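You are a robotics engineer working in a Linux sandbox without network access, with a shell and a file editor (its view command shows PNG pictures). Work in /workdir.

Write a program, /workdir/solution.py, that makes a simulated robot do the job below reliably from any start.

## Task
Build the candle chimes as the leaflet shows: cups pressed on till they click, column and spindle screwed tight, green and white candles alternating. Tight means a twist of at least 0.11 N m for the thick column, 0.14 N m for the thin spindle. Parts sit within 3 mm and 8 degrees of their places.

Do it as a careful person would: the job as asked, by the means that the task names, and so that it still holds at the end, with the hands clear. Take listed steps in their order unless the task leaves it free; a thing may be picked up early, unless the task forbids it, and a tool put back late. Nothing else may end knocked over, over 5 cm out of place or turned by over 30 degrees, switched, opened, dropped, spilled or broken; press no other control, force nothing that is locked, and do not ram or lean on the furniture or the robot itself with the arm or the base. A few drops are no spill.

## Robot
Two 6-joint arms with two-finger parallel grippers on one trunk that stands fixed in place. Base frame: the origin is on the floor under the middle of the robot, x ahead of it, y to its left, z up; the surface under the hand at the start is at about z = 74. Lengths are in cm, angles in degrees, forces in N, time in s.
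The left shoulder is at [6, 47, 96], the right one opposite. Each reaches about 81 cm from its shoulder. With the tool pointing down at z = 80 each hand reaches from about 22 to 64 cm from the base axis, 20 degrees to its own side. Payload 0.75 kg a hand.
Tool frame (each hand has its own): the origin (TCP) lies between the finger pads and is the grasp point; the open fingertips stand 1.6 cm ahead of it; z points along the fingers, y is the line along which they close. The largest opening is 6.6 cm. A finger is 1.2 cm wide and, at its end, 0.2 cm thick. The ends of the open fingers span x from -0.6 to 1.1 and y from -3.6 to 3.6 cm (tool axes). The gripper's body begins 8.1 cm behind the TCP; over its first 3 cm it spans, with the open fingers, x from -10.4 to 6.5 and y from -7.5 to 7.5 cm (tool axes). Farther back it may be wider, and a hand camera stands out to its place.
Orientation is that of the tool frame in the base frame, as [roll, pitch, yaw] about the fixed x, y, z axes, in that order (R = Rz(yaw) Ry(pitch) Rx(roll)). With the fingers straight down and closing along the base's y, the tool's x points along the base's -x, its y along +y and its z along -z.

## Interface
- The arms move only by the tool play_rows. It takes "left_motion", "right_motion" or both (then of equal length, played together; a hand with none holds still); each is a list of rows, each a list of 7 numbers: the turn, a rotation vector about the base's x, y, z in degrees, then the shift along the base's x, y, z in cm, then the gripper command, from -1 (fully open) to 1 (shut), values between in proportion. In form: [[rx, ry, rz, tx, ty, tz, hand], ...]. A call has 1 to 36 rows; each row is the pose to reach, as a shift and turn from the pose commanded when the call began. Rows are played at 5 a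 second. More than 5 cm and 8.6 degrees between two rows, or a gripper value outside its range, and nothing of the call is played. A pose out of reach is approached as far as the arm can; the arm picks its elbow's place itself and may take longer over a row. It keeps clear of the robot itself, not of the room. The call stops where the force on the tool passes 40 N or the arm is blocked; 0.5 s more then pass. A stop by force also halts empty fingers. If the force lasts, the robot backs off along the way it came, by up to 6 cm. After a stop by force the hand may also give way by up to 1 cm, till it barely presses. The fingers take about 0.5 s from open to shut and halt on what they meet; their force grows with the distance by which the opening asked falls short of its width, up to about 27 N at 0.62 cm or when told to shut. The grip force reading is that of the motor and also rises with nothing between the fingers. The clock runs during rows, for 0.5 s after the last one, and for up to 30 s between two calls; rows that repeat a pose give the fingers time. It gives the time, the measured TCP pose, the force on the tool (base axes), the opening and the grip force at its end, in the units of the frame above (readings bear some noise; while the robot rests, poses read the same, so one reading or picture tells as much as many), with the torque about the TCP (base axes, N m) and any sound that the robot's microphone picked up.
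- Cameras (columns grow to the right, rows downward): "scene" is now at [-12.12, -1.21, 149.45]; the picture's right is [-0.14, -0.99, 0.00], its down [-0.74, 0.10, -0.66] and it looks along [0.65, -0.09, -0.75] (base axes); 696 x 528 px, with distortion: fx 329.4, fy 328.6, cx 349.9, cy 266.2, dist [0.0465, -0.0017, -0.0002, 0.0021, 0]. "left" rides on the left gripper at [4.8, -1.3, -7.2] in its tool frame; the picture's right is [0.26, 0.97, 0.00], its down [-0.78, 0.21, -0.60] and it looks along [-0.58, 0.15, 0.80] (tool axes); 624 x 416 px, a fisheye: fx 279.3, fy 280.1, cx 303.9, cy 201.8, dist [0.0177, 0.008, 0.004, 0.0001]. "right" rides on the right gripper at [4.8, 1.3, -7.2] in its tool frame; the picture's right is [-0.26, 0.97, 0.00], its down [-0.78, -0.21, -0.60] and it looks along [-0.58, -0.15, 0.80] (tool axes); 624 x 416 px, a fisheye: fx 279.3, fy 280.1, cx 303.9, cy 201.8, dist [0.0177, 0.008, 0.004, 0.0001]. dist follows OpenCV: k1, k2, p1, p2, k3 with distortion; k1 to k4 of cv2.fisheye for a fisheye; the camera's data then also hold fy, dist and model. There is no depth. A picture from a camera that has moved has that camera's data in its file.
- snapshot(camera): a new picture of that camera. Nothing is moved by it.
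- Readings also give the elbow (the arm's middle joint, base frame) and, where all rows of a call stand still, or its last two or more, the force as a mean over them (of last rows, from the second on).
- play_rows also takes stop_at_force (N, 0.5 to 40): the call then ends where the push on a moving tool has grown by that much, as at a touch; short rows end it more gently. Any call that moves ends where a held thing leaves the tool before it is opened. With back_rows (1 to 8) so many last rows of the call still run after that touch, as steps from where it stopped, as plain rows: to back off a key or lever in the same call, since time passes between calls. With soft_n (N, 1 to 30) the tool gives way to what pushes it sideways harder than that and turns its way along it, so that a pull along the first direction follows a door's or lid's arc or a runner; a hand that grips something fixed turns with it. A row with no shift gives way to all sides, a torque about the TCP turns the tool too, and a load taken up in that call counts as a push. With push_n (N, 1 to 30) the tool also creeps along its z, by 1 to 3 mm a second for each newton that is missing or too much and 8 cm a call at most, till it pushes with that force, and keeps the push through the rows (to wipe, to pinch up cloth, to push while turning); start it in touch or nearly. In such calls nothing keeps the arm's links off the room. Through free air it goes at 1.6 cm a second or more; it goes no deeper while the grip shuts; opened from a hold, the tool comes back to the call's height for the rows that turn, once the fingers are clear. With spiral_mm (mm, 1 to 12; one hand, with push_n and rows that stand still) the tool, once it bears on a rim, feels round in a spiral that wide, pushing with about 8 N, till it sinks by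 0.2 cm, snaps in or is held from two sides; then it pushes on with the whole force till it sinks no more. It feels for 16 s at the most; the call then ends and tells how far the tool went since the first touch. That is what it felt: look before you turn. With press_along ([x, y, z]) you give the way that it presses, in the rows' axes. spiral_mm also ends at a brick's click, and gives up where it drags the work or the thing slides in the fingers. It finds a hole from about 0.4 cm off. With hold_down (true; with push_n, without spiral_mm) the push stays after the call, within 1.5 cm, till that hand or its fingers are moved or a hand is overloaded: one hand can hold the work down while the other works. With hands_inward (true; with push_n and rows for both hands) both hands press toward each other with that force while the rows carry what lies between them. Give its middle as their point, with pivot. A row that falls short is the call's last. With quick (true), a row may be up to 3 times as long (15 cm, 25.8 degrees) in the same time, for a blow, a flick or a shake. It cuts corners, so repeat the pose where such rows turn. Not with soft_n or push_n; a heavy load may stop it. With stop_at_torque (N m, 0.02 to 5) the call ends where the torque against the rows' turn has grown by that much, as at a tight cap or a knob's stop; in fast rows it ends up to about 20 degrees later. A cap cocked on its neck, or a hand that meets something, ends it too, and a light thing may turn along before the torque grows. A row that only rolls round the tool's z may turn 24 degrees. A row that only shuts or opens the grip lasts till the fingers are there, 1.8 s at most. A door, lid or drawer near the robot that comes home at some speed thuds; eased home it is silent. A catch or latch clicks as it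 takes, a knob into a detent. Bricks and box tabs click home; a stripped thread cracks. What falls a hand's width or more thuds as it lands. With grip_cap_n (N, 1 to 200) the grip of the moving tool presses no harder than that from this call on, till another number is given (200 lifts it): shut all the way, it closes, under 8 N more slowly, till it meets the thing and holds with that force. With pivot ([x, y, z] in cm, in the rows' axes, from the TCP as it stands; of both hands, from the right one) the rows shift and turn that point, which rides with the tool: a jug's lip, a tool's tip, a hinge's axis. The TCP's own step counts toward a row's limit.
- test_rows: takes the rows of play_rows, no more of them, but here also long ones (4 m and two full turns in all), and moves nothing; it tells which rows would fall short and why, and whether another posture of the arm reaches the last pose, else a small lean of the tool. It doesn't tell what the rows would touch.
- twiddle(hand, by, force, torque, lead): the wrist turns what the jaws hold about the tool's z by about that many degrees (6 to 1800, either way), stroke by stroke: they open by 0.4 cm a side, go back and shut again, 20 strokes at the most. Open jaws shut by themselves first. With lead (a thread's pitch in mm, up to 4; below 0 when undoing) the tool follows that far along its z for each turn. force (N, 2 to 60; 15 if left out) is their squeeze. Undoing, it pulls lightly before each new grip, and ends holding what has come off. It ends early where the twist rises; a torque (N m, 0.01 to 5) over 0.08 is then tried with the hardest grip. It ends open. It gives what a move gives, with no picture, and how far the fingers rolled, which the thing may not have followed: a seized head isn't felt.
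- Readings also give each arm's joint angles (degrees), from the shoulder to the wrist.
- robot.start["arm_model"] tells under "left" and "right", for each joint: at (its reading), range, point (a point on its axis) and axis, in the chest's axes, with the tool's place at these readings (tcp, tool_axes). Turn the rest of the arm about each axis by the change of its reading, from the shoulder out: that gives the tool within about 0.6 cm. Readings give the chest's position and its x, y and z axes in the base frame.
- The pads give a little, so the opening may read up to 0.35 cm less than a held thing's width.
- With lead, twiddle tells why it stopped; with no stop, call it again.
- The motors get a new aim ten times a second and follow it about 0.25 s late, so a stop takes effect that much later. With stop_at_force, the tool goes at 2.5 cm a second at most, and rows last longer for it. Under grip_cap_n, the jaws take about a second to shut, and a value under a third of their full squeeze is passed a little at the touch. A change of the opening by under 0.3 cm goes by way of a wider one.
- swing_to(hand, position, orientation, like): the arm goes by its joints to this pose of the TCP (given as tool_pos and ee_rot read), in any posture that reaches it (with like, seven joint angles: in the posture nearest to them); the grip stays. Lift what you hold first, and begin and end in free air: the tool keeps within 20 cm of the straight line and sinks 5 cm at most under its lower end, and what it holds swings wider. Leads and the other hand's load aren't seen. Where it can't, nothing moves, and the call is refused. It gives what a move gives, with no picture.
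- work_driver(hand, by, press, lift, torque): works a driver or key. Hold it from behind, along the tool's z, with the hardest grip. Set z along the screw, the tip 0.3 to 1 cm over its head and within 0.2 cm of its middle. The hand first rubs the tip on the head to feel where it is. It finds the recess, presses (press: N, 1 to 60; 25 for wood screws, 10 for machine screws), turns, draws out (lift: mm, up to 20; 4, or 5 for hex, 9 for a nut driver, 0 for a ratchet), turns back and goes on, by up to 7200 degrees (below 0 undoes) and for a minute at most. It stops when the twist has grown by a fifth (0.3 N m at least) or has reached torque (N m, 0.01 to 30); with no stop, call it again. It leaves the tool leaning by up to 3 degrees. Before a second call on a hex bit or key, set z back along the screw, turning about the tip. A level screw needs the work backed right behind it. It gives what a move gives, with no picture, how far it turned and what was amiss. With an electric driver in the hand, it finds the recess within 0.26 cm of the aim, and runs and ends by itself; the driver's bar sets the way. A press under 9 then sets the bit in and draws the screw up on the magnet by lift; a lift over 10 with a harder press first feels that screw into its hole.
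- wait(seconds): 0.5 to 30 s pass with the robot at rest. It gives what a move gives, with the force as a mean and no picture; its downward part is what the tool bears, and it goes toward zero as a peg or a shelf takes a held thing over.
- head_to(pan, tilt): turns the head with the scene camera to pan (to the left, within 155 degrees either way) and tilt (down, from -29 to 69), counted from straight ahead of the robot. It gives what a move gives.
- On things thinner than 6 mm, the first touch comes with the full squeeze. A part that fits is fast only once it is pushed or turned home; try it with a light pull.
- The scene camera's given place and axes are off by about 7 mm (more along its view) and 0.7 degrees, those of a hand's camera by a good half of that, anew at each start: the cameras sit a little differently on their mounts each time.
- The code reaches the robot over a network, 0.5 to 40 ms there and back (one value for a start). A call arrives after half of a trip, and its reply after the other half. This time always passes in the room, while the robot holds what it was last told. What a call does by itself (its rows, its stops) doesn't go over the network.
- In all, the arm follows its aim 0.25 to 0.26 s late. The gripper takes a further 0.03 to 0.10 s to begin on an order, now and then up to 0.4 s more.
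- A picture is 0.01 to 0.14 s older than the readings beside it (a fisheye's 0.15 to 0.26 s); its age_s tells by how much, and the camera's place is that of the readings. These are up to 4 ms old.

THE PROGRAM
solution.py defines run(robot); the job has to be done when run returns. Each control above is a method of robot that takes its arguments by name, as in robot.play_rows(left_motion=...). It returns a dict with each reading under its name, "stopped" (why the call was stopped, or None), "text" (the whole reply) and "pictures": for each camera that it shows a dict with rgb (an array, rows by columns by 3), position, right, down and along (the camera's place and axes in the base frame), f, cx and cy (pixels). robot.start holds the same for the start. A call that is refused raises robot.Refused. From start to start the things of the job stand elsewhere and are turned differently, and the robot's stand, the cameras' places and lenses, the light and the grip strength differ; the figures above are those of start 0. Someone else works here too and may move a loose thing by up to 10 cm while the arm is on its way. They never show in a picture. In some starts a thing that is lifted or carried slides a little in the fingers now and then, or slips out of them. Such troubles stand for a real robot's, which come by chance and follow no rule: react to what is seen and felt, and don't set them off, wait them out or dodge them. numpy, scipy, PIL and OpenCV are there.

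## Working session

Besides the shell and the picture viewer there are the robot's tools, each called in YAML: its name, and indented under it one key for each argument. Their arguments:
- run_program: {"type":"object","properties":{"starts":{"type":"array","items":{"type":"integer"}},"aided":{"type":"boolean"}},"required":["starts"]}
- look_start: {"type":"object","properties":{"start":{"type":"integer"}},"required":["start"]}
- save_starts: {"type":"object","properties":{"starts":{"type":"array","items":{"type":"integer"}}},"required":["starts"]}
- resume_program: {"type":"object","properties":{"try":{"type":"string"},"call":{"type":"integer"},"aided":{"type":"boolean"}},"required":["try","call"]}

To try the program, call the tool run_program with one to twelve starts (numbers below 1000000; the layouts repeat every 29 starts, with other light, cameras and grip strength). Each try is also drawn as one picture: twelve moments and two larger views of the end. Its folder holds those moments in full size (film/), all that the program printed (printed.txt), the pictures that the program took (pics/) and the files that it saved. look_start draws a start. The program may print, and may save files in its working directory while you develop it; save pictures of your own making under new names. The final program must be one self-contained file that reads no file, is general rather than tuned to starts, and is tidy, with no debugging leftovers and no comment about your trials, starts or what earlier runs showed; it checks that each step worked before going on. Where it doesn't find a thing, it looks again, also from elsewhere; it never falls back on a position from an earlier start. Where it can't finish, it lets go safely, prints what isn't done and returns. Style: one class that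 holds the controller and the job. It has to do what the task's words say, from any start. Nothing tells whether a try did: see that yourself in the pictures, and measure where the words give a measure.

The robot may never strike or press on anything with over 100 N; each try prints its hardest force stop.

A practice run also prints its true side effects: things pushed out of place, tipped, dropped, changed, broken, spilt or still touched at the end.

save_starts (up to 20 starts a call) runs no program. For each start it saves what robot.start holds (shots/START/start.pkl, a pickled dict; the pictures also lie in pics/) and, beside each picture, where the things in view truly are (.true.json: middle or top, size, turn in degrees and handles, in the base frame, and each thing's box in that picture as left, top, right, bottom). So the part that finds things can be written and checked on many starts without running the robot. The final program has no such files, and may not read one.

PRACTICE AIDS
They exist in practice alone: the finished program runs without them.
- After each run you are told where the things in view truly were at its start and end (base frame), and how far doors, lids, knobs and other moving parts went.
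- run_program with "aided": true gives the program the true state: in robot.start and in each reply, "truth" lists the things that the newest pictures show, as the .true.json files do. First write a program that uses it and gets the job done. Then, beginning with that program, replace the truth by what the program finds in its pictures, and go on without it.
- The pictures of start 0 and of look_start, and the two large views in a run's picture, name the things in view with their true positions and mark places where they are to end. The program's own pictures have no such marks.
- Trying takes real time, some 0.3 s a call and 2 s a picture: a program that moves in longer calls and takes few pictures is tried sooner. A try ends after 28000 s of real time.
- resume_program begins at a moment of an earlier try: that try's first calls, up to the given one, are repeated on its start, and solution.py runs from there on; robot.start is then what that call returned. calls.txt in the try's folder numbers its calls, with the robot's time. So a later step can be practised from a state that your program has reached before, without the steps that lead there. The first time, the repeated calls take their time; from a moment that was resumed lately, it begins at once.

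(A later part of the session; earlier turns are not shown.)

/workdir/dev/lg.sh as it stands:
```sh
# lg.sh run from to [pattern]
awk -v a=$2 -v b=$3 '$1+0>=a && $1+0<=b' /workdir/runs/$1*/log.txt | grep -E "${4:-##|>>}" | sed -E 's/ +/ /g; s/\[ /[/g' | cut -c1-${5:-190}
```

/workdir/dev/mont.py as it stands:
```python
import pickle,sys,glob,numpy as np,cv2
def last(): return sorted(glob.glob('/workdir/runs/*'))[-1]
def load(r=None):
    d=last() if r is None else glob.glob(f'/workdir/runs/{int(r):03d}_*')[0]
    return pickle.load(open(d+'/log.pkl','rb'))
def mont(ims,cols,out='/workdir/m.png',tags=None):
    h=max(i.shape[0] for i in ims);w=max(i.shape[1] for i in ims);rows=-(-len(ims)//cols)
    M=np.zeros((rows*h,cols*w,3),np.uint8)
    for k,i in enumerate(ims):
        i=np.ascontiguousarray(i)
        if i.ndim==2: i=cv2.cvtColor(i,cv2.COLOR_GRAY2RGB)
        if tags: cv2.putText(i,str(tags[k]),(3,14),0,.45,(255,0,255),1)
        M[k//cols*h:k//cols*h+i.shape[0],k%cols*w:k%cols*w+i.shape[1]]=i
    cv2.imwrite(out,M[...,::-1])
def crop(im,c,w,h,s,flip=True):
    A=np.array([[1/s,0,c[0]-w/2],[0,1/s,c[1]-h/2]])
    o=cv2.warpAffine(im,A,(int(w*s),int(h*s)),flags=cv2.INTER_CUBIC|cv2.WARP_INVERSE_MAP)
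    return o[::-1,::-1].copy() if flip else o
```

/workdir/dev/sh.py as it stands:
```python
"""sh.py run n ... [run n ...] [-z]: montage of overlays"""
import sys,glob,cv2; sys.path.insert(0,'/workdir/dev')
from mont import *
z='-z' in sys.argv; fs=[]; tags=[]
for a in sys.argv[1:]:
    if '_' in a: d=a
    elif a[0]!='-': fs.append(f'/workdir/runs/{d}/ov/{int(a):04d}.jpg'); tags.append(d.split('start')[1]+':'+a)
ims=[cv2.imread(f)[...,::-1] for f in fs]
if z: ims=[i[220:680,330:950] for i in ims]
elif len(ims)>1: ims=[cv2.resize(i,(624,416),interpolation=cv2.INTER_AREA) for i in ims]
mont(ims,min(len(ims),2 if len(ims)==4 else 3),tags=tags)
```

run_program:
  starts: [69,76,100,101,102,103,104,105,106,107,108,109]
  aided: true

```text
start 69: the program ran to its end; ended at 1112 s after 607 calls; force stops 0; side effects: none; picture: runs/048_start69/film.png
truly, at the start (base frame, cm): chimes foot middle [45.1, -4.7, 75.1], turned -81.0 degrees; green chime candle middle [44.0, 36.3, 77.6], turned -73.0 degrees; white chime candle middle [45.4, 31.5, 77.6], turned -73.0 degrees; green chime candle middle [46.9, 26.8, 77.6], turned -73.0 degrees; white chime candle middle [48.3, 22.0, 77.6], turned -73.0 degrees; bell bar middle [22.1, -34.7, 74.9], turned 86.0 degrees; bell middle [30.8, 0.2, 75.3], turned -106.0 degrees; bell middle [27.8, -6.5, 75.3], turned 176.0 degrees; fan wheel middle [50.0, -43.9, 75.7], turned 14.0 degrees; clover striker middle [48.3, -21.0, 79.0], turned -84.0 degrees; clover striker middle [48.9, -27.1, 79.0], turned -84.0 degrees; candle cup middle [30.9, 7.8, 75.4], turned -69.0 degrees; candle cup middle [38.5, 8.4, 75.4], turned 150.0 degrees; candle cup middle [60.2, 11.5, 75.4], turned 171.0 degrees; candle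 cup middle [30.1, 27.6, 75.4], turned -78.0 degrees; thick column middle [33.0, 15.5, 77.8], turned -146.0 degrees
truly, at the end (base frame, cm): chimes foot middle [31.0, 0.2, 75.1], turned -85.0 degrees; green chime candle middle [26.9, 3.5, 79.2], turned 95.0 degrees; white chime candle middle [34.3, 4.2, 79.2], turned -11.0 degrees; green chime candle middle [34.9, -3.2, 79.2], turned 154.0 degrees; white chime candle middle [27.6, -3.9, 79.2], turned -41.0 degrees; bell bar middle [31.0, 0.1, 82.5], turned -82.0 degrees; bell middle [30.4, 4.6, 83.6], turned -155.0 degrees; bell middle [31.6, -4.4, 83.6], turned 95.0 degrees; fan wheel middle [30.9, 0.2, 90.3], turned 6.0 degrees; clover striker middle [24.1, -0.5, 87.8], turned -84.0 degrees; clover striker middle [37.8, 0.9, 87.8], turned -83.0 degrees; candle cup middle [35.0, -3.2, 76.2], turned 171.0 degrees; candle cup middle [27.6, -3.8, 76.2], turned -170.0 degrees; candle cup middle [34.4, 4.2, 76.2], turned 146.0 degrees; candle cup middle [27.0, 3.6, 76.2], turned -107.0 degrees; thick column middle [31.0, 0.2, 79.2], turned -11.0 degrees
38 cup 2 is not where it was.
607 The chimes are built.
604:striker 607:clear_hands [0.28, 0.35] cpu 191

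start 76: the program ran to its end; ended at 895 s after 513 calls; force stops 0; side effects: none; picture: runs/048_start76/film.png
truly, at the start (base frame, cm): chimes foot middle [33.2, -5.0, 75.1], turned -56.0 degrees; green chime candle middle [41.4, 27.7, 77.6], turned -112.0 degrees; white chime candle middle [39.5, 23.0, 77.6], turned -112.0 degrees; green chime candle middle [37.6, 18.4, 77.6], turned -112.0 degrees; white chime candle middle [35.8, 13.8, 77.6], turned -112.0 degrees; bell bar middle [35.3, -34.7, 76.0], turned 148.0 degrees; bell middle [26.1, -31.4, 75.3], turned -82.0 degrees; bell middle [23.3, -46.2, 75.3], turned -164.0 degrees; fan wheel middle [42.5, -55.1, 75.7], turned 84.0 degrees; clover striker middle [49.0, -16.8, 79.0], turned -84.0 degrees; clover striker middle [49.6, -22.8, 79.0], turned -84.0 degrees; candle cup middle [52.5, 26.7, 75.4], turned -18.0 degrees; candle cup middle [50.8, 39.7, 75.4], turned 127.0 degrees; candle cup middle [29.4, 11.6, 75.4], turned 151.0 degrees; candle cup middle [21.3, 12.1, 75.4], turned 22.0 degrees; thick column middle [56.4, 17.0, 77.8], turned -156.0 degrees
truly, at the end (base frame, cm): chimes foot middle [31.6, -0.2, 75.1], turned -58.0 degrees; green chime candle middle [26.6, 1.0, 79.2], turned -14.0 degrees; white chime candle middle [32.9, 4.9, 79.2], turned -14.0 degrees; green chime candle middle [36.8, -1.4, 79.2], turned 167.0 degrees; white chime candle middle [30.4, -5.3, 79.2], turned -179.0 degrees; bell bar middle [31.7, -0.3, 82.5], turned 125.0 degrees; bell middle [34.2, -4.0, 83.6], turned -107.0 degrees; bell middle [29.1, 3.5, 83.6], turned 5.0 degrees; fan wheel middle [31.6, -0.2, 90.3], turned -148.0 degrees; clover striker middle [37.4, 3.4,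 87.8], turned -117.0 degrees; clover striker middle [25.7, -3.8, 87.8], turned -57.0 degrees; candle cup middle [26.5, 1.0, 76.2], turned -106.0 degrees; candle cup middle [32.8, 4.9, 76.2], turned 67.0 degrees; candle cup middle [30.4, -5.3, 76.2], turned 130.0 degrees; candle cup middle [36.7, -1.4, 76.2], turned 114.0 degrees; thick column middle [31.6, -0.2, 79.2], turned 115.0 degrees
431 wheel 1 has shifted.
435 wheel 1 has shifted.
513 The chimes are built.
510:striker 513:clear_hands [0.34, 0.37] cpu 154

start 100: the program ran to its end; ended at 1050 s after 610 calls; force stops 1, the hardest at 40 N; side effects: none; picture: runs/048_start100/film.png
truly, at the start (base frame, cm): chimes foot middle [54.2, -5.2, 75.1], turned 17.0 degrees; green chime candle middle [56.9, 31.2, 77.6], turned -93.0 degrees; white chime candle middle [56.7, 26.2, 77.6], turned -93.0 degrees; green chime candle middle [56.4, 21.2, 77.6], turned -93.0 degrees; white chime candle middle [56.2, 16.2, 77.6], turned -93.0 degrees; bell bar middle [31.0, -6.6, 74.9], turned -100.0 degrees; bell middle [58.2, -18.8, 75.3], turned 3.0 degrees; bell middle [37.4, -33.1, 75.3], turned 18.0 degrees; fan wheel middle [42.8, -49.3, 75.7], turned -102.0 degrees; clover striker middle [55.6, -29.3, 79.0], turned -102.0 degrees; clover striker middle [54.3, -35.2, 79.0], turned -102.0 degrees; candle cup middle [37.3, -11.2, 75.4], turned 127.0 degrees; candle cup middle [43.8, 13.0, 75.4], turned -81.0 degrees; candle cup middle [37.2, 27.7, 75.4], turned 138.0 degrees; candle cup middle [40.6, -4.6, 75.4], turned 91.0 degrees; thick column middle [38.4, 19.7, 77.8], turned 125.0 degrees
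truly, at the end (base frame, cm): chimes foot middle [32.5, 1.8, 75.1], turned 12.0 degrees; green chime candle middle [28.1, 4.6, 79.2], turned 28.0 degrees; white chime candle middle [35.3, 6.2, 79.2], turned 56.0 degrees; green chime candle middle [36.9, -1.1, 79.2], turned 102.0 degrees; white chime candle middle [29.7, -2.6, 79.2], turned -34.0 degrees; bell bar middle [32.5, 1.7, 82.5], turned -75.0 degrees; bell middle [33.6, -2.6, 83.6], turned 49.0 degrees; bell middle [31.4, 6.0, 83.6], turned 32.0 degrees; fan wheel middle [32.4, 1.8, 90.3], turned -167.0 degrees; clover striker middle [25.7, 0.2, 87.8], turned -78.0 degrees; clover striker middle [39.1, 3.4, 87.8], turned -75.0 degrees; candle cup middle [29.7, -2.6, 76.2], turned 139.0 degrees; candle cup middle [36.9, -1.1, 76.2], turned -99.0 degrees; candle cup middle [28.1, 4.6, 76.2], turned 87.0 degrees; candle cup middle [35.4, 6.2, 76.2], turned 103.0 degrees; thick column middle [32.5, 1.8, 79.2], turned -126.0 degrees
136 cup 3 has not gone onto its seat.
610 The chimes are built.
607:striker 610:clear_hands [0.25, 0.45] cpu 144

start 101: the program ran to its end; ended at 1642 s after 734 calls; force stops 0; side effects: none; picture: runs/048_start101/film.png
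truly, at the start (base frame, cm): chimes foot middle [45.1, -2.2, 75.1], turned -164.0 degrees; green chime candle middle [60.0, 34.4, 77.6], turned -105.0 degrees; white chime candle middle [58.7, 29.6, 77.6], turned -105.0 degrees; green chime candle middle [57.4, 24.8, 77.6], turned -105.0 degrees; white chime candle middle [56.1, 19.9, 77.6], turned -105.0 degrees; bell bar middle [33.3, -26.3, 75.6], turned -154.0 degrees; bell middle [30.7, -18.5, 75.3], turned -116.0 degrees; bell middle [30.4, -7.4, 75.3], turned -126.0 degrees; fan wheel middle [63.7, -39.7, 75.7], turned -96.0 degrees; clover striker middle [54.5, -20.5, 79.0], turned -80.0 degrees; clover striker middle [55.5, -26.5, 79.0], turned -80.0 degrees; candle cup middle [37.4, 15.9, 75.4], turned 175.0 degrees; candle cup middle [58.8, -1.8, 75.4], turned -74.0 degrees; candle cup middle [40.3, 28.3, 75.4], turned 67.0 degrees; candle cup middle [30.1, 33.5, 75.4], turned -73.0 degrees; thick column middle [49.3, 33.2, 77.8], turned -109.0 degrees
truly, at the end (base frame, cm): chimes foot middle [34.9, 2.5, 75.1], turned -165.0 degrees; green chime candle middle [30.3, 5.1, 79.2], turned 0.0 degrees; white chime candle middle [32.3, -2.1, 79.2], turned -75.0 degrees; bell bar middle [35.0, 2.5, 82.5], turned 108.0 degrees; bell middle [36.3, -1.7, 83.6], turned -143.0 degrees; bell middle [33.6, 6.7, 83.6], turned -109.0 degrees; fan wheel middle [34.9, 2.6, 90.3], turned 17.0 degrees; clover striker middle [41.5, 4.6, 87.8], turned -117.0 degrees; clover striker middle [28.4, 0.5, 87.8], turned -73.0 degrees; candle cup middle [32.3, -2.0, 76.2], turned 158.0 degrees; candle cup middle [30.3, 5.1, 76.2], turned 38.0 degrees; thick column middle [34.9, 2.5, 79.2], turned 7.0 degrees; bar rest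 middle [38.6, -20.4, 74.6], turned -78.0 degrees; striker block middle [55.0, -23.5, 75.7], turned -80.0 degrees
569 striker 2 is not where it was.
731 Cannot go on: striker 2 is nowhere to be seen.
734 Not done: striker 2.
542:striker 734:clear_hands [0.24, 0.24] cpu 388

start 102: the program ran to its end; ended at 578 s after 334 calls; force stops 0; side effects: none; picture: runs/048_start102/film.png
truly, at the start (base frame, cm): chimes foot middle [50.7, -1.3, 75.1], turned -18.0 degrees; green chime candle middle [53.3, 29.9, 77.6], turned -80.0 degrees; white chime candle middle [54.2, 25.0, 77.6], turned -80.0 degrees; green chime candle middle [55.1, 20.1, 77.6], turned -80.0 degrees; white chime candle middle [56.0, 15.2, 77.6], turned -80.0 degrees; bell bar middle [45.5, -43.8, 74.9], turned -113.0 degrees; bell middle [30.4, -21.4, 75.3], turned 152.0 degrees; bell middle [55.8, -37.5, 75.3], turned -14.0 degrees; fan wheel middle [32.4, -43.5, 75.7], turned 177.0 degrees; clover striker middle [46.4, -17.1, 79.0], turned -73.0 degrees; clover striker middle [48.1, -22.9, 79.0], turned -73.0 degrees; candle cup middle [30.0, -27.8, 75.4], turned -110.0 degrees; candle cup middle [37.3, 17.5, 75.4], turned 177.0 degrees; candle cup middle [31.0, -2.8, 75.4], turned 177.0 degrees; candle cup middle [33.8, 25.5, 75.4], turned 62.0 degrees; thick column middle [37.2, 7.6, 77.8], turned -29.0 degrees
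truly, at the end (base frame, cm): chimes foot middle [31.2, 1.7, 75.1], turned -18.0 degrees; green chime candle middle [53.3, 29.9, 77.6], turned -80.0 degrees; white chime candle middle [54.2, 25.0, 77.6], turned -80.0 degrees; green chime candle middle [55.1, 20.1, 77.6], turned -80.0 degrees; white chime candle middle [56.0, 15.2, 77.6], turned -80.0 degrees; bell bar middle [45.5, -43.8, 74.9], turned -113.0 degrees; bell middle [30.4, -21.4, 75.3], turned 152.0 degrees; bell middle [55.8, -37.5, 75.3], turned -14.0 degrees; fan wheel middle [32.4, -43.5, 75.7], turned 177.0 degrees; clover striker middle [46.4, -17.1, 79.0], turned -73.0 degrees; clover striker middle [48.1, -22.9, 79.0], turned -73.0 degrees; candle cup middle [30.0, -27.8, 75.4], turned -110.0 degrees; candle cup middle [37.3, 17.5, 75.4], turned 177.0 degrees; candle cup middle [27.2, -13.7, 75.4], turned -97.0 degrees; candle cup middle [33.8, 25.5, 75.4], turned 62.0 degrees; thick column middle [29.1, 18.0, 77.8], turned -29.0 degrees
94 cup 2 has not gone onto its seat.
110 cup 2 has not gone onto its seat.
127 cup 2 has not gone onto its seat.
140 cup 2 has not gone onto its seat.
156 cup 2 has not gone onto its seat.
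325 Cannot go on: too many mishaps.
334 Not done: cup 1, cup 2, cup 3, cup 4, column 1, bar 1, spindle 1, bell
71:place_foot 334:clear_hands [] cpu 78

start 103: the program ran to its end; ended at 1083 s after 595 calls; force stops 0; side effects: none; picture: runs/048_start103/film.png
truly, at the start (base frame, cm): chimes foot middle [37.7, -7.5, 75.1], turned 170.0 degrees; green chime candle middle [62.7, 21.3, 77.6], turned -91.0 degrees; white chime candle middle [62.6, 16.3, 77.6], turned -91.0 degrees; green chime candle middle [62.5, 11.3, 77.6], turned -91.0 degrees; white chime candle middle [62.4, 6.3, 77.6], turned -91.0 degrees; bell bar middle [24.3, -23.1, 74.9], turned -104.0 degrees; bell middle [62.3, -6.9, 75.3], turned 38.0 degrees; bell middle [33.9, -31.8, 75.3], turned -130.0 degrees; fan wheel middle [54.8, -52.1, 75.7], turned 128.0 degrees; clover striker middle [49.7, -29.2, 79.0], turned -58.0 degrees; clover striker middle [52.9, -34.4, 79.0], turned -58.0 degrees; candle cup middle [33.9, 7.6, 75.4], turned -13.0 degrees; candle cup middle [34.7, 19.0, 75.4], turned 56.0 degrees; candle cup middle [48.1, 25.8, 75.4], turned -26.0 degrees; candle cup middle [47.7, 11.9, 75.4], turned -54.0 degrees; thick column middle [42.9, 34.3, 77.8], turned -114.0 degrees
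truly, at the end (base frame, cm): chimes foot middle [31.2, 0.7, 75.1], turned 165.0 degrees; green chime candle middle [28.5, 5.1, 79.2], turned -60.0 degrees; white chime candle middle [35.7, 3.4, 79.2], turned 120.0 degrees; green chime candle middle [33.8, -3.9, 79.2], turned 136.0 degrees; white chime candle middle [26.6, -2.0, 79.2], turned -105.0 degrees; bell bar middle [31.2, 0.7, 82.5], turned 78.0 degrees; bell middle [32.2, 5.1, 83.6], turned 87.0 degrees; bell middle [30.3, -3.7, 83.6], turned 173.0 degrees; fan wheel middle [31.1, 0.7, 90.3], turned 160.0 degrees; clover striker middle [37.6, -1.6, 87.8], turned 71.0 degrees; clover striker middle [24.6, 3.1, 87.8], turned 70.0 degrees; candle cup middle [28.5, 5.2, 76.2], turned 0.0 degrees; candle cup middle [26.6, -2.0, 76.2], turned 53.0 degrees; candle cup middle [35.7, 3.3, 76.2], turned -57.0 degrees; candle cup middle [33.8, -3.8, 76.2], turned -84.0 degrees; thick column middle [31.2, 0.7, 79.2], turned -129.0 degrees
595 The chimes are built.
592:striker 595:clear_hands [0.28, 0.37] cpu 186

start 104: the program ran to its end; ended at 1094 s after 637 calls; force stops 0; side effects: none; picture: runs/048_start104/film.png
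truly, at the start (base frame, cm): chimes foot middle [43.4, -4.6, 75.1], turned -98.0 degrees; green chime candle middle [48.5, 33.7, 77.6], turned -112.0 degrees; white chime candle middle [46.7, 29.1, 77.6], turned -112.0 degrees; green chime candle middle [44.8, 24.5, 77.6], turned -112.0 degrees; white chime candle middle [43.0, 19.8, 77.6], turned -112.0 degrees; bell bar middle [31.1, -35.9, 74.9], turned 103.0 degrees; bell middle [45.9, -31.4, 75.3], turned -83.0 degrees; bell middle [58.1, -6.6, 75.3], turned -127.0 degrees; fan wheel middle [45.9, -51.0, 75.7], turned 174.0 degrees; clover striker middle [51.4, -18.7, 79.0], turned -75.0 degrees; clover striker middle [52.9, -24.6, 79.0], turned -75.0 degrees; candle cup middle [26.6, -9.9, 75.4], turned 107.0 degrees; candle cup middle [57.1, 0.3, 75.4], turned -152.0 degrees; candle cup middle [24.7, 17.8, 75.4], turned 126.0 degrees; candle cup middle [33.6, 11.7, 75.4], turned 38.0 degrees; thick column middle [54.5, 35.1, 77.8], turned -167.0 degrees
truly, at the end (base frame, cm): chimes foot middle [32.1, 2.4, 75.1], turned -106.0 degrees; green chime candle middle [29.6, 7.0, 79.2], turned 29.0 degrees; white chime candle middle [36.7, 5.1, 79.2], turned 45.0 degrees; green chime candle middle [34.7, -2.1, 79.2], turned -120.0 degrees; white chime candle middle [27.6, -0.1, 79.2], turned 14.0 degrees; bell bar middle [32.1, 2.5, 82.5], turned 75.0 degrees; bell middle [33.3, 6.8, 83.6], turned 110.0 degrees; bell middle [31.0, -1.8, 83.6], turned -97.0 degrees; fan wheel middle [32.2, 2.4, 90.3], turned -15.0 degrees; clover striker middle [38.8, 0.7, 87.8], turned -104.0 degrees; clover striker middle [25.5, 4.3, 87.8], turned -107.0 degrees; candle cup middle [34.7, -2.1, 76.2], turned 91.0 degrees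; candle cup middle [29.6, 7.0, 76.2], turned 82.0 degrees; candle cup middle [27.6, -0.1, 76.2], turned 112.0 degrees; candle cup middle [36.7, 5.0, 76.2], turned 37.0 degrees; thick column middle [32.1, 2.4, 79.2], turned 73.0 degrees
637 The chimes are built.
634:striker 637:clear_hands [0.34, 0.25] cpu 170

start 105: the program ran to its end; ended at 858 s after 492 calls; force stops 0; side effects: none; picture: runs/048_start105/film.png
truly, at the start (base frame, cm): chimes foot middle [33.2, -5.0, 75.1], turned -56.0 degrees; green chime candle middle [41.4, 27.7, 77.6], turned -112.0 degrees; white chime candle middle [39.5, 23.0, 77.6], turned -112.0 degrees; green chime candle middle [37.6, 18.4, 77.6], turned -112.0 degrees; white chime candle middle [35.8, 13.8, 77.6], turned -112.0 degrees; bell bar middle [35.2, -34.7, 76.0], turned 148.0 degrees; bell middle [26.1, -31.4, 75.3], turned -82.0 degrees; bell middle [23.3, -46.2, 75.3], turned -164.0 degrees; fan wheel middle [42.5, -55.1, 75.7], turned 84.0 degrees; clover striker middle [49.0, -16.8, 79.0], turned -84.0 degrees; clover striker middle [49.6, -22.8, 79.0], turned -84.0 degrees; candle cup middle [52.5, 26.7, 75.4], turned -18.0 degrees; candle cup middle [50.8, 39.7, 75.4], turned 127.0 degrees; candle cup middle [29.4, 11.6, 75.4], turned 150.0 degrees; candle cup middle [21.3, 12.1, 75.4], turned 22.0 degrees; thick column middle [56.4, 17.0, 77.8], turned -156.0 degrees
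truly, at the end (base frame, cm): chimes foot middle [33.0, 0.8, 75.1], turned -61.0 degrees; green chime candle middle [27.9, 2.1, 79.2], turned -17.0 degrees; white chime candle middle [34.4, 5.8, 79.2], turned -16.0 degrees; green chime candle middle [38.0, -0.6, 79.2], turned 29.0 degrees; white chime candle middle [31.6, -4.3, 79.2], turned 164.0 degrees; bell bar middle [32.9, 0.7, 82.5], turned 122.0 degrees; bell middle [35.3, -3.1, 83.6], turned -109.0 degrees; bell middle [30.5, 4.6, 83.6], turned 3.0 degrees; fan wheel middle [33.0, 0.8, 90.3], turned -153.0 degrees; clover striker middle [39.2, 3.9, 87.8], turned -108.0 degrees; clover striker middle [26.8, -2.3, 87.8], turned -61.0 degrees; candle cup middle [27.9, 2.2, 76.2], turned -63.0 degrees; candle cup middle [34.4, 5.8, 76.2], turned 80.0 degrees; candle cup middle [31.6, -4.3, 76.2], turned 133.0 degrees; candle cup middle [38.0, -0.7, 76.2], turned 111.0 degrees; thick column middle [33.0, 0.8, 79.2], turned 115.0 degrees
492 The chimes are built.
489:striker 492:clear_hands [0.32, 0.49] cpu 128

start 106: the program ran to its end; ended at 1068 s after 604 calls; force stops 0; side effects: none; picture: runs/048_start106/film.png
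truly, at the start (base frame, cm): chimes foot middle [57.3, -4.1, 75.1], turned -87.0 degrees; green chime candle middle [67.8, 27.2, 77.6], turned -119.0 degrees; white chime candle middle [65.4, 22.8, 77.6], turned -119.0 degrees; green chime candle middle [63.0, 18.4, 77.6], turned -119.0 degrees; white chime candle middle [60.6, 14.0, 77.6], turned -119.0 degrees; bell bar middle [45.3, -44.6, 74.9], turned 33.0 degrees; bell middle [36.4, -31.7, 75.3], turned 128.0 degrees; bell middle [37.4, -20.6, 75.3], turned 93.0 degrees; fan wheel middle [59.4, -46.7, 75.7], turned 94.0 degrees; clover striker middle [59.7, -23.5, 79.0], turned -66.0 degrees; clover striker middle [62.1, -29.1, 79.0], turned -66.0 degrees; candle cup middle [62.9, 36.8, 75.4], turned 166.0 degrees; candle cup middle [35.9, 17.6, 75.4], turned 116.0 degrees; candle cup middle [44.0, 4.5, 75.4], turned 179.0 degrees; candle cup middle [52.0, 13.1, 75.4], turned -35.0 degrees; thick column middle [51.0, 20.8, 77.8], turned 166.0 degrees
truly, at the end (base frame, cm): chimes foot middle [37.9, 6.9, 75.1], turned -88.0 degrees; green chime candle middle [41.7, 3.3, 79.2], turned 107.0 degrees; white chime candle middle [34.3, 3.1, 79.2], turned -103.0 degrees; green chime candle middle [34.1, 10.5, 79.2], turned -73.0 degrees; white chime candle middle [41.4, 10.7, 79.2], turned 112.0 degrees; bell bar middle [37.9, 6.9, 82.5], turned -85.0 degrees; bell middle [38.3, 2.5, 83.6], turned -79.0 degrees; bell middle [37.6, 11.4, 83.6], turned 98.0 degrees; fan wheel middle [37.9, 6.9, 90.3], turned -174.0 degrees; clover striker middle [44.7, 7.5, 87.8], turned -38.0 degrees; clover striker middle [31.0, 6.1, 87.8], turned 95.0 degrees; candle cup middle [34.3, 3.0, 76.2], turned 113.0 degrees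; candle cup middle [41.5, 10.7, 76.2], turned 115.0 degrees; candle cup middle [34.1, 10.4, 76.2], turned 167.0 degrees; candle cup middle [41.7, 3.3, 76.2], turned -42.0 degrees; thick column middle [37.9, 6.9, 79.2], turned -62.0 degrees
250 bar 1 has not gone onto its seat.
604 The chimes are built.
601:striker 604:clear_hands [0.34, 0.39] cpu 156

start 107: the program ran to its end; ended at 1026 s after 573 calls; force stops 0; side effects: none; picture: runs/048_start107/film.png
truly, at the start (base frame, cm): chimes foot middle [45.6, 7.4, 75.1], turned -79.0 degrees; green chime candle middle [49.1, 37.3, 77.6], turned -94.0 degrees; white chime candle middle [48.7, 32.3, 77.6], turned -94.0 degrees; green chime candle middle [48.4, 27.3, 77.6], turned -94.0 degrees; white chime candle middle [48.1, 22.4, 77.6], turned -94.0 degrees; bell bar middle [64.2, 5.7, 74.9], turned -143.0 degrees; bell middle [28.1, -4.9, 75.3], turned 62.0 degrees; bell middle [42.9, -35.4, 75.3], turned -124.0 degrees; fan wheel middle [64.6, -33.4, 75.7], turned 109.0 degrees; clover striker middle [53.8, -7.8, 79.0], turned -64.0 degrees; clover striker middle [56.4, -13.4, 79.0], turned -64.0 degrees; candle cup middle [63.3, 44.5, 75.4], turned -47.0 degrees; candle cup middle [37.9, 32.3, 75.4], turned -5.0 degrees; candle cup middle [59.5, 31.7, 75.4], turned -121.0 degrees; candle cup middle [56.1, 25.9, 75.4], turned 124.0 degrees; thick column middle [41.5, 44.0, 77.8], turned 15.0 degrees
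truly, at the end (base frame, cm): chimes foot middle [34.9, 5.2, 75.1], turned -74.0 degrees; green chime candle middle [39.5, 2.7, 79.2], turned 16.0 degrees; white chime candle middle [32.3, 0.6, 79.2], turned 75.0 degrees; green chime candle middle [30.3, 7.7, 79.2], turned 105.0 degrees; white chime candle middle [37.5, 9.8, 79.2], turned 106.0 degrees; bell bar middle [34.9, 5.1, 82.5], turned 111.0 degrees; bell middle [33.4, 9.3, 83.6], turned 68.0 degrees; bell middle [36.5, 1.0, 83.6], turned -72.0 degrees; fan wheel middle [34.9, 5.2, 90.3], turned -154.0 degrees; clover striker middle [41.2, 8.2, 87.8], turned -67.0 degrees; clover striker middle [28.7, 2.2, 87.8], turned -64.0 degrees; candle cup middle [32.3, 0.6, 76.2], turned -106.0 degrees; candle cup middle [37.4, 9.8, 76.2], turned -20.0 degrees; candle cup middle [39.4, 2.6, 76.2], turned 171.0 degrees; candle cup middle [30.3, 7.8, 76.2], turned 96.0 degrees; thick column middle [34.9, 5.2, 79.2], turned 119.0 degrees
215 bar 1 has shifted.
573 The chimes are built.
570:striker 573:clear_hands [0.33, 0.27] cpu 172

start 108: the program ran to its end; ended at 1159 s after 702 calls; force stops 0; side effects: none; picture: runs/048_start108/film.png
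truly, at the start (base frame, cm): chimes foot middle [44.0, -17.6, 75.1], turned 62.0 degrees; green chime candle middle [42.6, 11.6, 77.6], turned -82.0 degrees; white chime candle middle [43.3, 6.6, 77.6], turned -82.0 degrees; green chime candle middle [44.0, 1.7, 77.6], turned -82.0 degrees; white chime candle middle [44.7, -3.3, 77.6], turned -82.0 degrees; bell bar middle [27.0, -41.9, 75.6], turned 159.0 degrees; bell middle [28.5, -56.6, 75.3], turned -89.0 degrees; bell middle [28.3, -50.1, 75.3], turned -19.0 degrees; fan wheel middle [55.8, -57.2, 75.7], turned -20.0 degrees; clover striker middle [50.0, -34.2, 79.0], turned -106.0 degrees; clover striker middle [48.3, -40.1, 79.0], turned -106.0 degrees; candle cup middle [28.8, 23.3, 75.4], turned -95.0 degrees; candle cup middle [53.1, -0.9, 75.4], turned 45.0 degrees; candle cup middle [21.9, -11.6, 75.4], turned 71.0 degrees; candle cup middle [25.8, 4.3, 75.4], turned -91.0 degrees; thick column middle [37.0, 24.6, 77.8], turned -86.0 degrees
truly, at the end (base frame, cm): chimes foot middle [31.8, -0.4, 75.1], turned 52.0 degrees; green chime candle middle [37.1, 0.2, 79.2], turned 112.0 degrees; white chime candle middle [31.2, 4.9, 79.2], turned -158.0 degrees; green chime candle middle [26.6, -1.0, 79.2], turned -83.0 degrees; white chime candle middle [32.4, -5.6, 79.2], turned -98.0 degrees; bell bar middle [31.9, -0.3, 82.5], turned -35.0 degrees; bell middle [35.6, -2.9, 83.6], turned -139.0 degrees; bell middle [28.2, 2.3, 83.6], turned 22.0 degrees; fan wheel middle [31.8, -0.4, 90.3], turned 50.0 degrees; clover striker middle [36.1, 4.9, 87.8], turned 50.0 degrees; clover striker middle [27.3, -5.8, 87.8], turned -37.0 degrees; candle cup middle [26.6, -1.0, 76.2], turned -104.0 degrees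; candle cup middle [37.0, 0.2, 76.2], turned 51.0 degrees; candle cup middle [31.2, 4.8, 76.2], turned 61.0 degrees; candle cup middle [32.4, -5.6, 76.2], turned -114.0 degrees; thick column middle [31.8, -0.4, 79.2], turned 12.0 degrees
99 unseat cup 4
405 bell 1 has not gone onto its seat.
702 The chimes are built.
699:striker 702:clear_hands [0.38, 0.32] cpu 176

start 109: the program ran to its end; ended at 998 s after 551 calls; force stops 0; side effects: none; picture: runs/048_start109/film.png
truly, at the start (base frame, cm): chimes foot middle [48.2, -11.4, 75.1], turned -167.0 degrees; green chime candle middle [46.7, 22.0, 77.6], turned -127.0 degrees; white chime candle middle [43.7, 18.0, 77.6], turned -127.0 degrees; green chime candle middle [40.8, 13.9, 77.6], turned -127.0 degrees; white chime candle middle [37.8, 9.9, 77.6], turned -127.0 degrees; bell bar middle [23.0, -40.5, 74.9], turned 99.0 degrees; bell middle [24.1, -22.3, 75.3], turned -111.0 degrees; bell middle [30.8, -44.9, 75.3], turned -11.0 degrees; fan wheel middle [52.4, -50.5, 75.7], turned -173.0 degrees; clover striker middle [57.3, -27.9, 79.0], turned -106.0 degrees; clover striker middle [55.5, -33.8, 79.0], turned -106.0 degrees; candle cup middle [32.7, -0.5, 75.4], turned 122.0 degrees; candle cup middle [62.2, 27.4, 75.4], turned 113.0 degrees; candle cup middle [52.2, 21.0, 75.4], turned -96.0 degrees; candle cup middle [30.9, 22.1, 75.4], turned 41.0 degrees; thick column middle [27.7, 14.7, 77.8], turned -34.0 degrees
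truly, at the end (base frame, cm): chimes foot middle [31.4, 0.8, 75.1], turned -169.0 degrees; green chime candle middle [27.1, 3.7, 79.2], turned -5.0 degrees; white chime candle middle [34.4, 5.1, 79.2], turned -35.0 degrees; green chime candle middle [35.7, -2.2, 79.2], turned 130.0 degrees; white chime candle middle [28.4, -3.6, 79.2], turned -64.0 degrees; bell bar middle [31.4, 0.7, 82.5], turned -76.0 degrees; bell middle [30.4, 5.1, 83.6], turned -22.0 degrees; bell middle [32.6, -3.6, 83.6], turned -133.0 degrees; fan wheel middle [31.4, 0.7, 90.3], turned -167.0 degrees; clover striker middle [24.7, -0.8, 87.8], turned -76.0 degrees; clover striker middle [38.1, 2.2, 87.8], turned -76.0 degrees; candle cup middle [28.4, -3.6, 76.2], turned 120.0 degrees; candle cup middle [34.3, 5.1, 76.2], turned 108.0 degrees; candle cup middle [27.1, 3.7, 76.2], turned -130.0 degrees; candle cup middle [35.7, -2.2, 76.2], turned 21.0 degrees; thick column middle [31.4, 0.8, 79.2], turned -133.0 degrees
551 The chimes are built.
548:striker 551:clear_hands [0.3, 0.4] cpu 168
```

```bash
cd /workdir; sh dev/lg.sh 048_start102 0 135 '##|>>|misfit|foot 1 est' 175 | cut -c1-175 | grep -v "sight" | tail -60
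```

```text
62 fit ok sc 0.65 sur 1.7 vis 0.73 d 13 [-0.36 0.08 -0.1 -0.09 -0.04 0.01] foot 1 est [50.79 -1.47 75.1 ] yaw 42.3 lean 0.0 | true [50.7, -1.3, 75.1] -18.0 0
64 fit ok sc 0.58 sur 0.9 vis 0.66 d 12 [-0.19 0.03 -0.35 -0.04 0.01 0. ] foot 1 est [50.76 -1.45 75.1 ] yaw 42.0 lean 0.0 | true [50.7, -1.3, 75.1] -18.0 0
66 ## taken 0.53 [-0.2 -0.29 0.13 -0.03 -0.04 -0. ] t=161
71 fit ok sc 0.71 sur 1.3 vis 0.67 d 16 [-0.26 0.08 -0.08 -0.04 0.03 0.06] foot 1 est [31.02 1.25 75.1 ] yaw 29.9 lean 0.0 | true [31.0, 1.4, 75.1] -19.0 0
71 ## take right cup 2 tilt 0 w 2.0 [55.99 27.72 110.72 3.91 41.68 54.77] t=171
73 fit ok sc 0.41 sur 0.8 vis 0.67 d 22 [-0.02 0.04 -2.6 -0.02 -0.05 0.04] foot 1 est [31.06 1.26 75.1 ] yaw 27.4 lean 0.0 | true [31.0, 1.4, 75.1] -19.0 0
75 fit ok sc 0.50 sur 1.7 vis 0.35 d 20 [0.02 0.13 -0.03 0.01 -0.05 -0.04] foot 1 est [31.05 1.26 75.1 ] yaw 27.4 lean 0.0 | true [31.0, 1.4, 75.1] -19.0 0
77 ## taken 1.92 [-0.33 -0.12 0.14 -0.07 0.08 -0.08] t=180
79 fit ok sc 0.52 sur 3.7 vis 0.55 d 21 [0.27 0.16 -0.03 -0. -0.01 0.12] foot 1 est [31.05 1.25 75.1 ] yaw 27.4 lean 0.0 | true [31.0, 1.4, 75.1] -19.0 0
79 ## picked 1.92 [-0.14 -0.57 0.13 -0.08 0.01 -0.15] t=182
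79 ## lower cup 2 on foot 1 t=182
81 fit ok sc 0.63 sur 0.5 vis 0.69 d 16 [-0.16 -0.01 0.16 0. 0.03 0.01] foot 1 est [31.05 1.27 75.1 ] yaw 27.5 lean 0.0 | true [31.0, 1.4, 75.1] -19.0 0
81 misfit [0.3 2.69] lean 180 [-0.1, -1.8, 2.7]
83 fit ok sc 0.67 sur 0.5 vis 0.65 d 14 [-0.17 -0.04 -0.1 0.01 -0.01 -0.02] foot 1 est [31.06 1.26 75.1 ] yaw 27.4 lean 0.0 | true [31.0, 1.4, 75.1] -19.0 0
83 misfit [0.1 1.42] lean 180 [-1.3, -3.5, 4.4]
88 fit ok sc 0.65 sur 0.8 vis 0.58 d 13 [-0.2 0.02 -0.08 0.03 0.01 -0.01] foot 1 est [31.07 1.25 75.1 ] yaw 27.4 lean 0.0 | true [31.0, 1.4, 75.1] -19.0 0
88 misfit [0.05 0.05] lean 180 [-1.9, -3.8, 21.0]
90 fit ok sc 0.64 sur 0.6 vis 0.58 d 13 [-0.16 0.03 -0.09 0.02 0. 0.01] foot 1 est [31.09 1.25 75.1 ] yaw 27.3 lean 0.0 | true [31.0, 1.4, 75.1] -19.0 0
90 misfit [0.27 0.05] lean 179 [-8.0, -16.3, 23.3]
92 fit ok sc 0.62 sur 0.4 vis 0.58 d 13 [-0.15 0.03 -0.11 -0. 0. 0.01] foot 1 est [31.1 1.25 75.1 ] yaw 27.2 lean 0.0 | true [31.0, 1.4, 75.1] -19.0 0
92 misfit [0.35 0.03] lean 179 [-3.6, -8.1, 25.6]
94 fit ok sc 0.65 sur 1.5 vis 0.67 d 15 [-0.08 -0.06 0.03 -0.03 0. 0.05] foot 1 est [31.08 1.25 75.1 ] yaw 27.2 lean 0.0 | true [31.0, 1.4, 75.1] -19.0 0
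94 misfit [0.26 1.77] lean 178 [-1.3, -2.6, -7.8]
94 ## SAY Trying again: cup 2 has not gone onto its seat.
94 ## lower cup 2 on foot 1 t=201
96 fit ok sc 0.65 sur 1.0 vis 0.72 d 16 [-0.14 0.12 0.96 -0.03 -0.03 -0.01] foot 1 est [31.08 1.23 75.1 ] yaw 28.2 lean 0.0 | true [31.0, 1.4, 75.1] -19.0 0
96 misfit [0.12 2.87] lean 178 [2.8, 2.3, 3.7]
98 fit ok sc 0.66 sur 0.9 vis 0.67 d 15 [-0.12 -0.05 -0.04 0.04 0.01 -0. ] foot 1 est [31.1 1.23 75.1 ] yaw 28.2 lean 0.0 | true [31.0, 1.4, 75.1] -19.0 0
98 misfit [0.05 1.54] lean 178 [0.9, 3.9, 4.7]
101 fit ok sc 0.63 sur 1.1 vis 0.61 d 13 [-0.16 -0.03 -0.02 0.01 0.03 0.02] foot 1 est [31.1 1.23 75.1 ] yaw 28.2 lean 0.0 | true [31.0, 1.4, 75.1] -19.0 0
101 misfit [0.04 0.05] lean 177 [-5.3, -9.5, 19.7]
103 fit ok sc 0.66 sur 0.9 vis 0.61 d 13 [-0.22 0.12 0.04 -0. -0. -0.01] foot 1 est [31.1 1.22 75.1 ] yaw 28.2 lean 0.0 | true [31.1, 1.4, 75.1] -19.0 0
103 misfit [0.23 0.05] lean 177 [-6.7, -15.6, 22.5]
105 fit ok sc 0.63 sur 0.8 vis 0.60 d 13 [-0.16 -0.01 0.04 0.01 0.01 -0.02] foot 1 est [31.1 1.23 75.1 ] yaw 28.2 lean 0.0 | true [31.1, 1.4, 75.1] -19.0 0
105 misfit [0.29 0.04] lean 176 [-4.8, -10.6, 30.7]
107 fit ok sc 0.66 sur 5.9 vis 0.69 d 14 [-0.01 -0.12 -0.81 -0.02 0.02 0.1 ] foot 1 est [31.09 1.25 75.1 ] yaw 27.4 lean 0.0 | true [31.1, 1.4, 75.1] -19.0 0
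107 misfit [0.38 1.63] lean 176 [0.1, -1.9, -7.1]
110 fit ok sc 0.67 sur 0.1 vis 0.95 d 23 [-0.01 0.09 -1.01 -0.01 -0.07 0.01] foot 1 est [31.1 1.18 75.1 ] yaw 26.4 lean 0.0 | true [31.1, 1.4, 75.1] -19.0 0
110 ## SAY Trying again: cup 2 has not gone onto its seat.
112 ## lower cup 2 on foot 1 t=231
115 fit ok sc 0.63 sur 0.7 vis 0.73 d 16 [-0.16 0.11 -0.76 -0. 0.02 -0.03] foot 1 est [31.1 1.29 75.1 ] yaw 25.8 lean 0.0 | true [31.1, 1.4, 75.1] -19.0 0
115 misfit [0.24 2.79] lean 176 [2.0, 4.3, 4.0]
117 fit ok sc 0.64 sur 0.6 vis 0.68 d 14 [-0.12 -0. -0.01 0. 0. 0.02] foot 1 est [31.11 1.27 75.1 ] yaw 25.8 lean 0.0 | true [31.1, 1.4, 75.1] -19.0 0
117 misfit [0.08 1.41] lean 176 [-6.3, -12.2, 2.6]
121 fit ok sc 0.63 sur 1.0 vis 0.60 d 13 [-0.19 0.16 0. 0. 0.02 0.01] foot 1 est [31.12 1.28 75.1 ] yaw 25.9 lean 0.0 | true [31.1, 1.4, 75.1] -19.0 0
121 misfit [0.2 0.04] lean 176 [-2.0, -2.8, 21.9]
123 fit ok sc 0.64 sur 1.0 vis 0.60 d 13 [-0.19 0.15 -0.01 0.01 0.02 -0.01] foot 1 est [31.12 1.28 75.1 ] yaw 25.8 lean 0.0 | true [31.1, 1.4, 75.1] -19.0 0
123 misfit [0.18 0.05] lean 176 [-9.6, -19.6, 24.8]
125 fit ok sc 0.64 sur 0.6 vis 0.60 d 13 [-0.15 0.11 0.04 0.01 0. -0. ] foot 1 est [31.13 1.27 75.1 ] yaw 25.9 lean 0.0 | true [31.1, 1.5, 75.1] -19.0 0
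125 misfit [0.29 0.05] lean 176 [-11.7, -20.6, 29.3]
127 fit ok sc 0.66 sur 3.5 vis 0.70 d 14 [-0.11 -0.07 0.12 -0.01 -0.03 0.07] foot 1 est [31.12 1.25 75.1 ] yaw 26.0 lean 0.0 | true [31.1, 1.5, 75.1] -19.0 0
127 misfit [0.34 1.74] lean 176 [-2.0, -2.3, -7.6]
127 ## SAY Trying again: cup 2 has not gone onto its seat.
127 ## lower cup 2 on foot 1 t=257
129 fit ok sc 0.63 sur 0.6 vis 0.72 d 15 [-0.1 0.11 0.03 -0.02 0.01 -0.02] foot 1 est [31.11 1.27 75.1 ] yaw 26.0 lean 0.0 | true [31.1, 1.5, 75.1] -19.0 0
129 misfit [0.15 2.76] lean 176 [1.6, 2.5, 4.6]
131 fit ok sc 0.65 sur 0.9 vis 0.67 d 14 [-0.06 0.03 -0.02 0.01 -0.02 -0.03] foot 1 est [31.11 1.26 75.1 ] yaw 26.0 lean 0.0 | true [31.1, 1.5, 75.1] -19.0 0
131 misfit [0.1 1.53] lean 176 [2.0, 4.5, 4.5]
134 fit ok sc 0.66 sur 0.6 vis 0.59 d 13 [-0.12 0.06 0.01 0.01 0.03 0. ] foot 1 est [31.12 1.26 75.1 ] yaw 26.0 lean 0.0 | true [31.1, 1.5, 75.1] -19.0 0
134 misfit [0.12 0.04] lean 176 [-3.6, -7.0, 20.7]
```

```bash
cd /workdir; sh dev/lg.sh 048_start101 552 580 '##|>>|misfit|striker 2 est|wheel 1 est' 175
```

```text
553 fit ok sc 0.86 sur 1.3 vis 1.00 d 20 [-0.15 -0.16 -0.23 -0.08 -0.07 -0.04] wheel 1 est [35.4 2.2 90.48] yaw -165.3 lean 3.3 | true [34.9, 2.6, 90.3] 15.0 3
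553 fit ok sc 0.79 sur 0.1 vis 0.68 d 16 [0.2 0.18 -0.32 -0.02 0.02 -0.02] striker 2 est [29.4 0.37 96.31] yaw 104.3 lean 3.9 | true [28.9, 0.6, 96.3] -75.0 4
553 misfit [0.33 7.95] lean 160 [4.4, 5.0, 3.5]
556 fit ok sc 0.86 sur 0.7 vis 1.00 d 19 [-0.03 -0.04 -0.03 -0.03 -0.01 -0.02] wheel 1 est [35.39 2.2 90.46] yaw -165.3 lean 3.3 | true [34.9, 2.6, 90.3] 15.0 3
556 fit ok sc 0.76 sur 0.0 vis 0.69 d 16 [-0.17 -0.05 -0. 0. -0.02 -0. ] striker 2 est [29.13 0.5 95.09] yaw 104.6 lean 3.5 | true [28.7, 0.7, 95.1] -75.0 4
556 misfit [0.11 6.72] lean 159 [-6.9, -11.1, -2.2]
559 fit ok sc 0.83 sur 1.2 vis 1.00 d 18 [-0.06 -0.04 0.62 -0. -0.02 -0.03] wheel 1 est [35.39 2.19 90.45] yaw -164.7 lean 3.3 | true [34.9, 2.6, 90.3] 16.0 3
559 fit ok sc 0.76 sur 0.0 vis 0.57 d 16 [-0.26 0.03 -0.03 -0. -0.02 -0.01] striker 2 est [29.05 0.6 93.64] yaw 104.5 lean 3.7 | true [28.6, 0.8, 93.6] -75.0 4
559 misfit [0.15 5.29] lean 159 [1.6, 1.7, 5.0]
561 fit ok sc 0.82 sur 0.3 vis 1.00 d 18 [-0.06 -0.08 0.26 -0.01 -0.01 0.01] wheel 1 est [35.39 2.2 90.46] yaw -164.4 lean 3.3 | true [34.9, 2.6, 90.3] 16.0 3
561 fit ok sc 0.72 sur 0.0 vis 0.56 d 16 [-0.15 -0.01 -0.06 -0. -0. -0.01] striker 2 est [28.95 0.49 92.72] yaw 105.0 lean 3.3 | true [28.5, 0.6, 92.7] -74.0 4
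561 misfit [0.08 4.35] lean 159 [9.0, 15.3, 2.0]
563 fit BAD sc 0.65 sur 67.6 vis 0.92 d 15 [0.76 -2.5 0.57 0.07 -0.01 -0.07] wheel 1 est [35.38 2.2 90.45] yaw -164.5 lean 3.3 | true [35.0, 2.6, 90.3] 17.0 0
563 fit ok sc 0.71 sur 0.1 vis 0.57 d 16 [0.37 0.08 -0.14 -0.01 0.04 0.01] striker 2 est [28.73 0.34 88.38] yaw 105.5 lean 3.2 | true [28.3, 0.5, 88.4] -74.0 4
563 fit ok sc 0.78 sur 1.7 vis 0.93 d 15 [1.09 -3.27 0.28 0.1 0.01 -0.1 ] wheel 1 est [35.38 2.17 90.37] yaw -163.9 lean 0.2 | true [35.0, 2.6, 90.3] 17.0 0
563 misfit [0.09 0.52] lean 159 [2.2, 1.6, 4.0]
565 fit BAD sc 0.77 sur 76.3 vis 0.89 d 14 [0.97 -3.23 0.71 -0.01 -0.04 0.09] wheel 1 est [35.38 2.17 90.37] yaw -163.9 lean 0.2 | true [34.9, 2.5, 90.4] 17.0 4
565 fit ok sc 0.75 sur 0.1 vis 0.51 d 17 [-0.01 0.03 -0.27 -0. 0.02 -0.02] striker 2 est [28.88 0.33 87.5 ] yaw 105.7 lean 0.2 | true [28.4, 0.5, 87.5] -73.0 1
565 fit ok sc 0.76 sur 1.3 vis 0.89 d 14 [1.13 -3.52 0.11 0.01 -0.02 0.08] wheel 1 est [35.28 2.12 90.44] yaw -163.3 lean 3.8 | true [34.9, 2.5, 90.4] 17.0 4
565 misfit [0.17 -0.01] lean 159 [8.5, 13.3, -0.5]
565 ## lowered True [0.29 -0.12 -0.01] F [8.5, 13.3, -0.5] [58.92 26.78 81.67 17.89 58.07 -56.45] t=956
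569 fit ok sc 0.59 sur 29.3 vis 0.97 d 17 [-1.02 3.09 -0.54 -0.04 0.01 -0.04] wheel 1 est [35.35 2.14 90.44] yaw -118.8 lean 1.1 | true [34.9, 2.6, 90.3] 17.0 0
569 fit BAD sc 0.25 sur 5.2 vis 0.77 d 18 [-2.44 1.16 5.02 0.07 -0.01 0.03] striker 2 est [32.1 -3.83 87.87] yaw 150.2 lean 1.1 | true [28.4, 0.5, 87.8] -73.0 0
569 ## SAY Trying again: striker 2 is not where it was.
573 fit ok sc 0.46 sur 6.8 vis 0.90 d 20 [-0.23 0.36 -1.04 -0.01 0.03 -0.12] wheel 1 est [35.35 2.14 90.4 ] yaw -119.9 lean 0.9 | true [34.9, 2.6, 90.3] 17.0 0
573 fit BAD sc 0.24 sur 11.0 vis 0.93 d 17 [-3.67 -1.34 0.72 -0.01 0.02 0.34] striker 2 est [31.99 -3.77 87.86] yaw 149.2 lean 0.9 | true [28.4, 0.5, 87.8] -73.0 0
575 fit BAD sc 0.34 sur 2.3 vis 0.80 d 20 [0.16 0.35 1.54 0.02 0.01 -0.02] wheel 1 est [35.37 2.16 90.39] yaw -119.9 lean 0.9 | true [34.9, 2.6, 90.3] 17.0 0
575 fit BAD sc 0.23 sur 4.5 vis 0.95 d 17 [-0.64 -1.34 -1.62 -0.32 0.15 0.07] striker 2 est [32.01 -3.76 87.85] yaw 149.2 lean 0.9 | true [28.4, 0.5, 87.8] -73.0 0
575 ## lose striker 2 est [32.01 -3.76 87.85] yaw 149.2 lean 0.9 | true [28.4, 0.5, 87.8] -73.0 0 t=979
577 fit ok sc 0.53 sur 2.7 vis 0.91 d 20 [-0.07 0.36 1.17 -0.02 0.02 -0.04] wheel 1 est [35.36 2.16 90.38] yaw -118.7 lean 0.7 | true [34.9, 2.6, 90.3] 17.0 0
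580 ## sight 0s striker[55. 5.]96 t=997
```

```bash
cd /workdir; sh dev/lg.sh 048_start102 0 60 'foot 1 est' 175 | head; python3 dev/sh.py 048_start102 $(sh dev/lg.sh 048_start102 0 60 'foot 1 est' | head -2 | cut -d' ' -f1) 62 71 81 110
```

```text
7 fit ok sc 0.54 sur 1.3 vis 0.94 d 26 [1.37 2.48 -1.97 -0.53 -0.12 0.19] foot 1 est [50.96 -0.7 75.1 ] yaw 40.3 lean 0.0 | true [50.7, -1.3, 75.1] -18.0 0
9 fit ok sc 0.54 sur 10.8 vis 0.94 d 26 [1.14 0.24 1.96 -0.23 -0.48 0.47] foot 1 est [51.31 -1.22 75.1 ] yaw 42.8 lean 0.0 | true [50.7, -1.3, 75.1] -18.0 0
11 fit ok sc 0.54 sur 2.0 vis 0.94 d 27 [-0.09 0.26 -0.44 0.18 -0.07 0.03] foot 1 est [50.89 -1.03 75.1 ] yaw 43.1 lean 0.0 | true [50.7, -1.3, 75.1] -18.0 0
14 fit ok sc 0.55 sur 2.2 vis 0.95 d 26 [0.17 2.33 2.43 0.53 0.98 0.17] foot 1 est [51.15 -1.68 75.1 ] yaw 43.1 lean 0.0 | true [50.7, -1.3, 75.1] -18.0 0
16 fit ok sc 0.49 sur 3.9 vis 0.95 d 26 [-0.36 -0.34 0.09 -0.3 0.15 0.19] foot 1 est [50.85 -1.48 75.1 ] yaw 42.3 lean 0.0 | true [50.7, -1.3, 75.1] -18.0 0
18 fit ok sc 0.45 sur 1.1 vis 0.93 d 27 [0.22 -0.08 -0. -0.03 0.19 -0.02] foot 1 est [50.83 -1.4 75.1 ] yaw 42.2 lean 0.0 | true [50.7, -1.3, 75.1] -18.0 0
20 fit ok sc 0.55 sur 0.6 vis 0.25 d 37 [0.01 0.06 -0.06 -0.16 0.05 -0.03] foot 1 est [50.82 -1.5 75.1 ] yaw 42.3 lean 0.0 | true [50.7, -1.3, 75.1] -18.0 0
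25 fit ok sc 0.48 sur 0.8 vis 0.99 d 45 [-0.15 0.14 0.06 -0.15 0.08 -0.14] foot 1 est [50.8 -1.49 75.1 ] yaw 42.2 lean 0.0 | true [50.7, -1.3, 75.1] -18.0 0
27 fit ok sc 0.76 sur 0.7 vis 0.13 d 44 [-0.1 -0.01 -0.08 0.13 -0.09 -0.04] foot 1 est [50.84 -1.49 75.1 ] yaw 42.4 lean 0.0 | true [50.7, -1.3, 75.1] -18.0 0
29 fit ok sc 0.60 sur 0.5 vis 0.21 d 28 [0.02 0.04 -0.04 -0.04 -0.07 -0.04] foot 1 est [50.85 -1.5 75.1 ] yaw 42.4 lean 0.0 | true [50.7, -1.3, 75.1] -18.0 0
```

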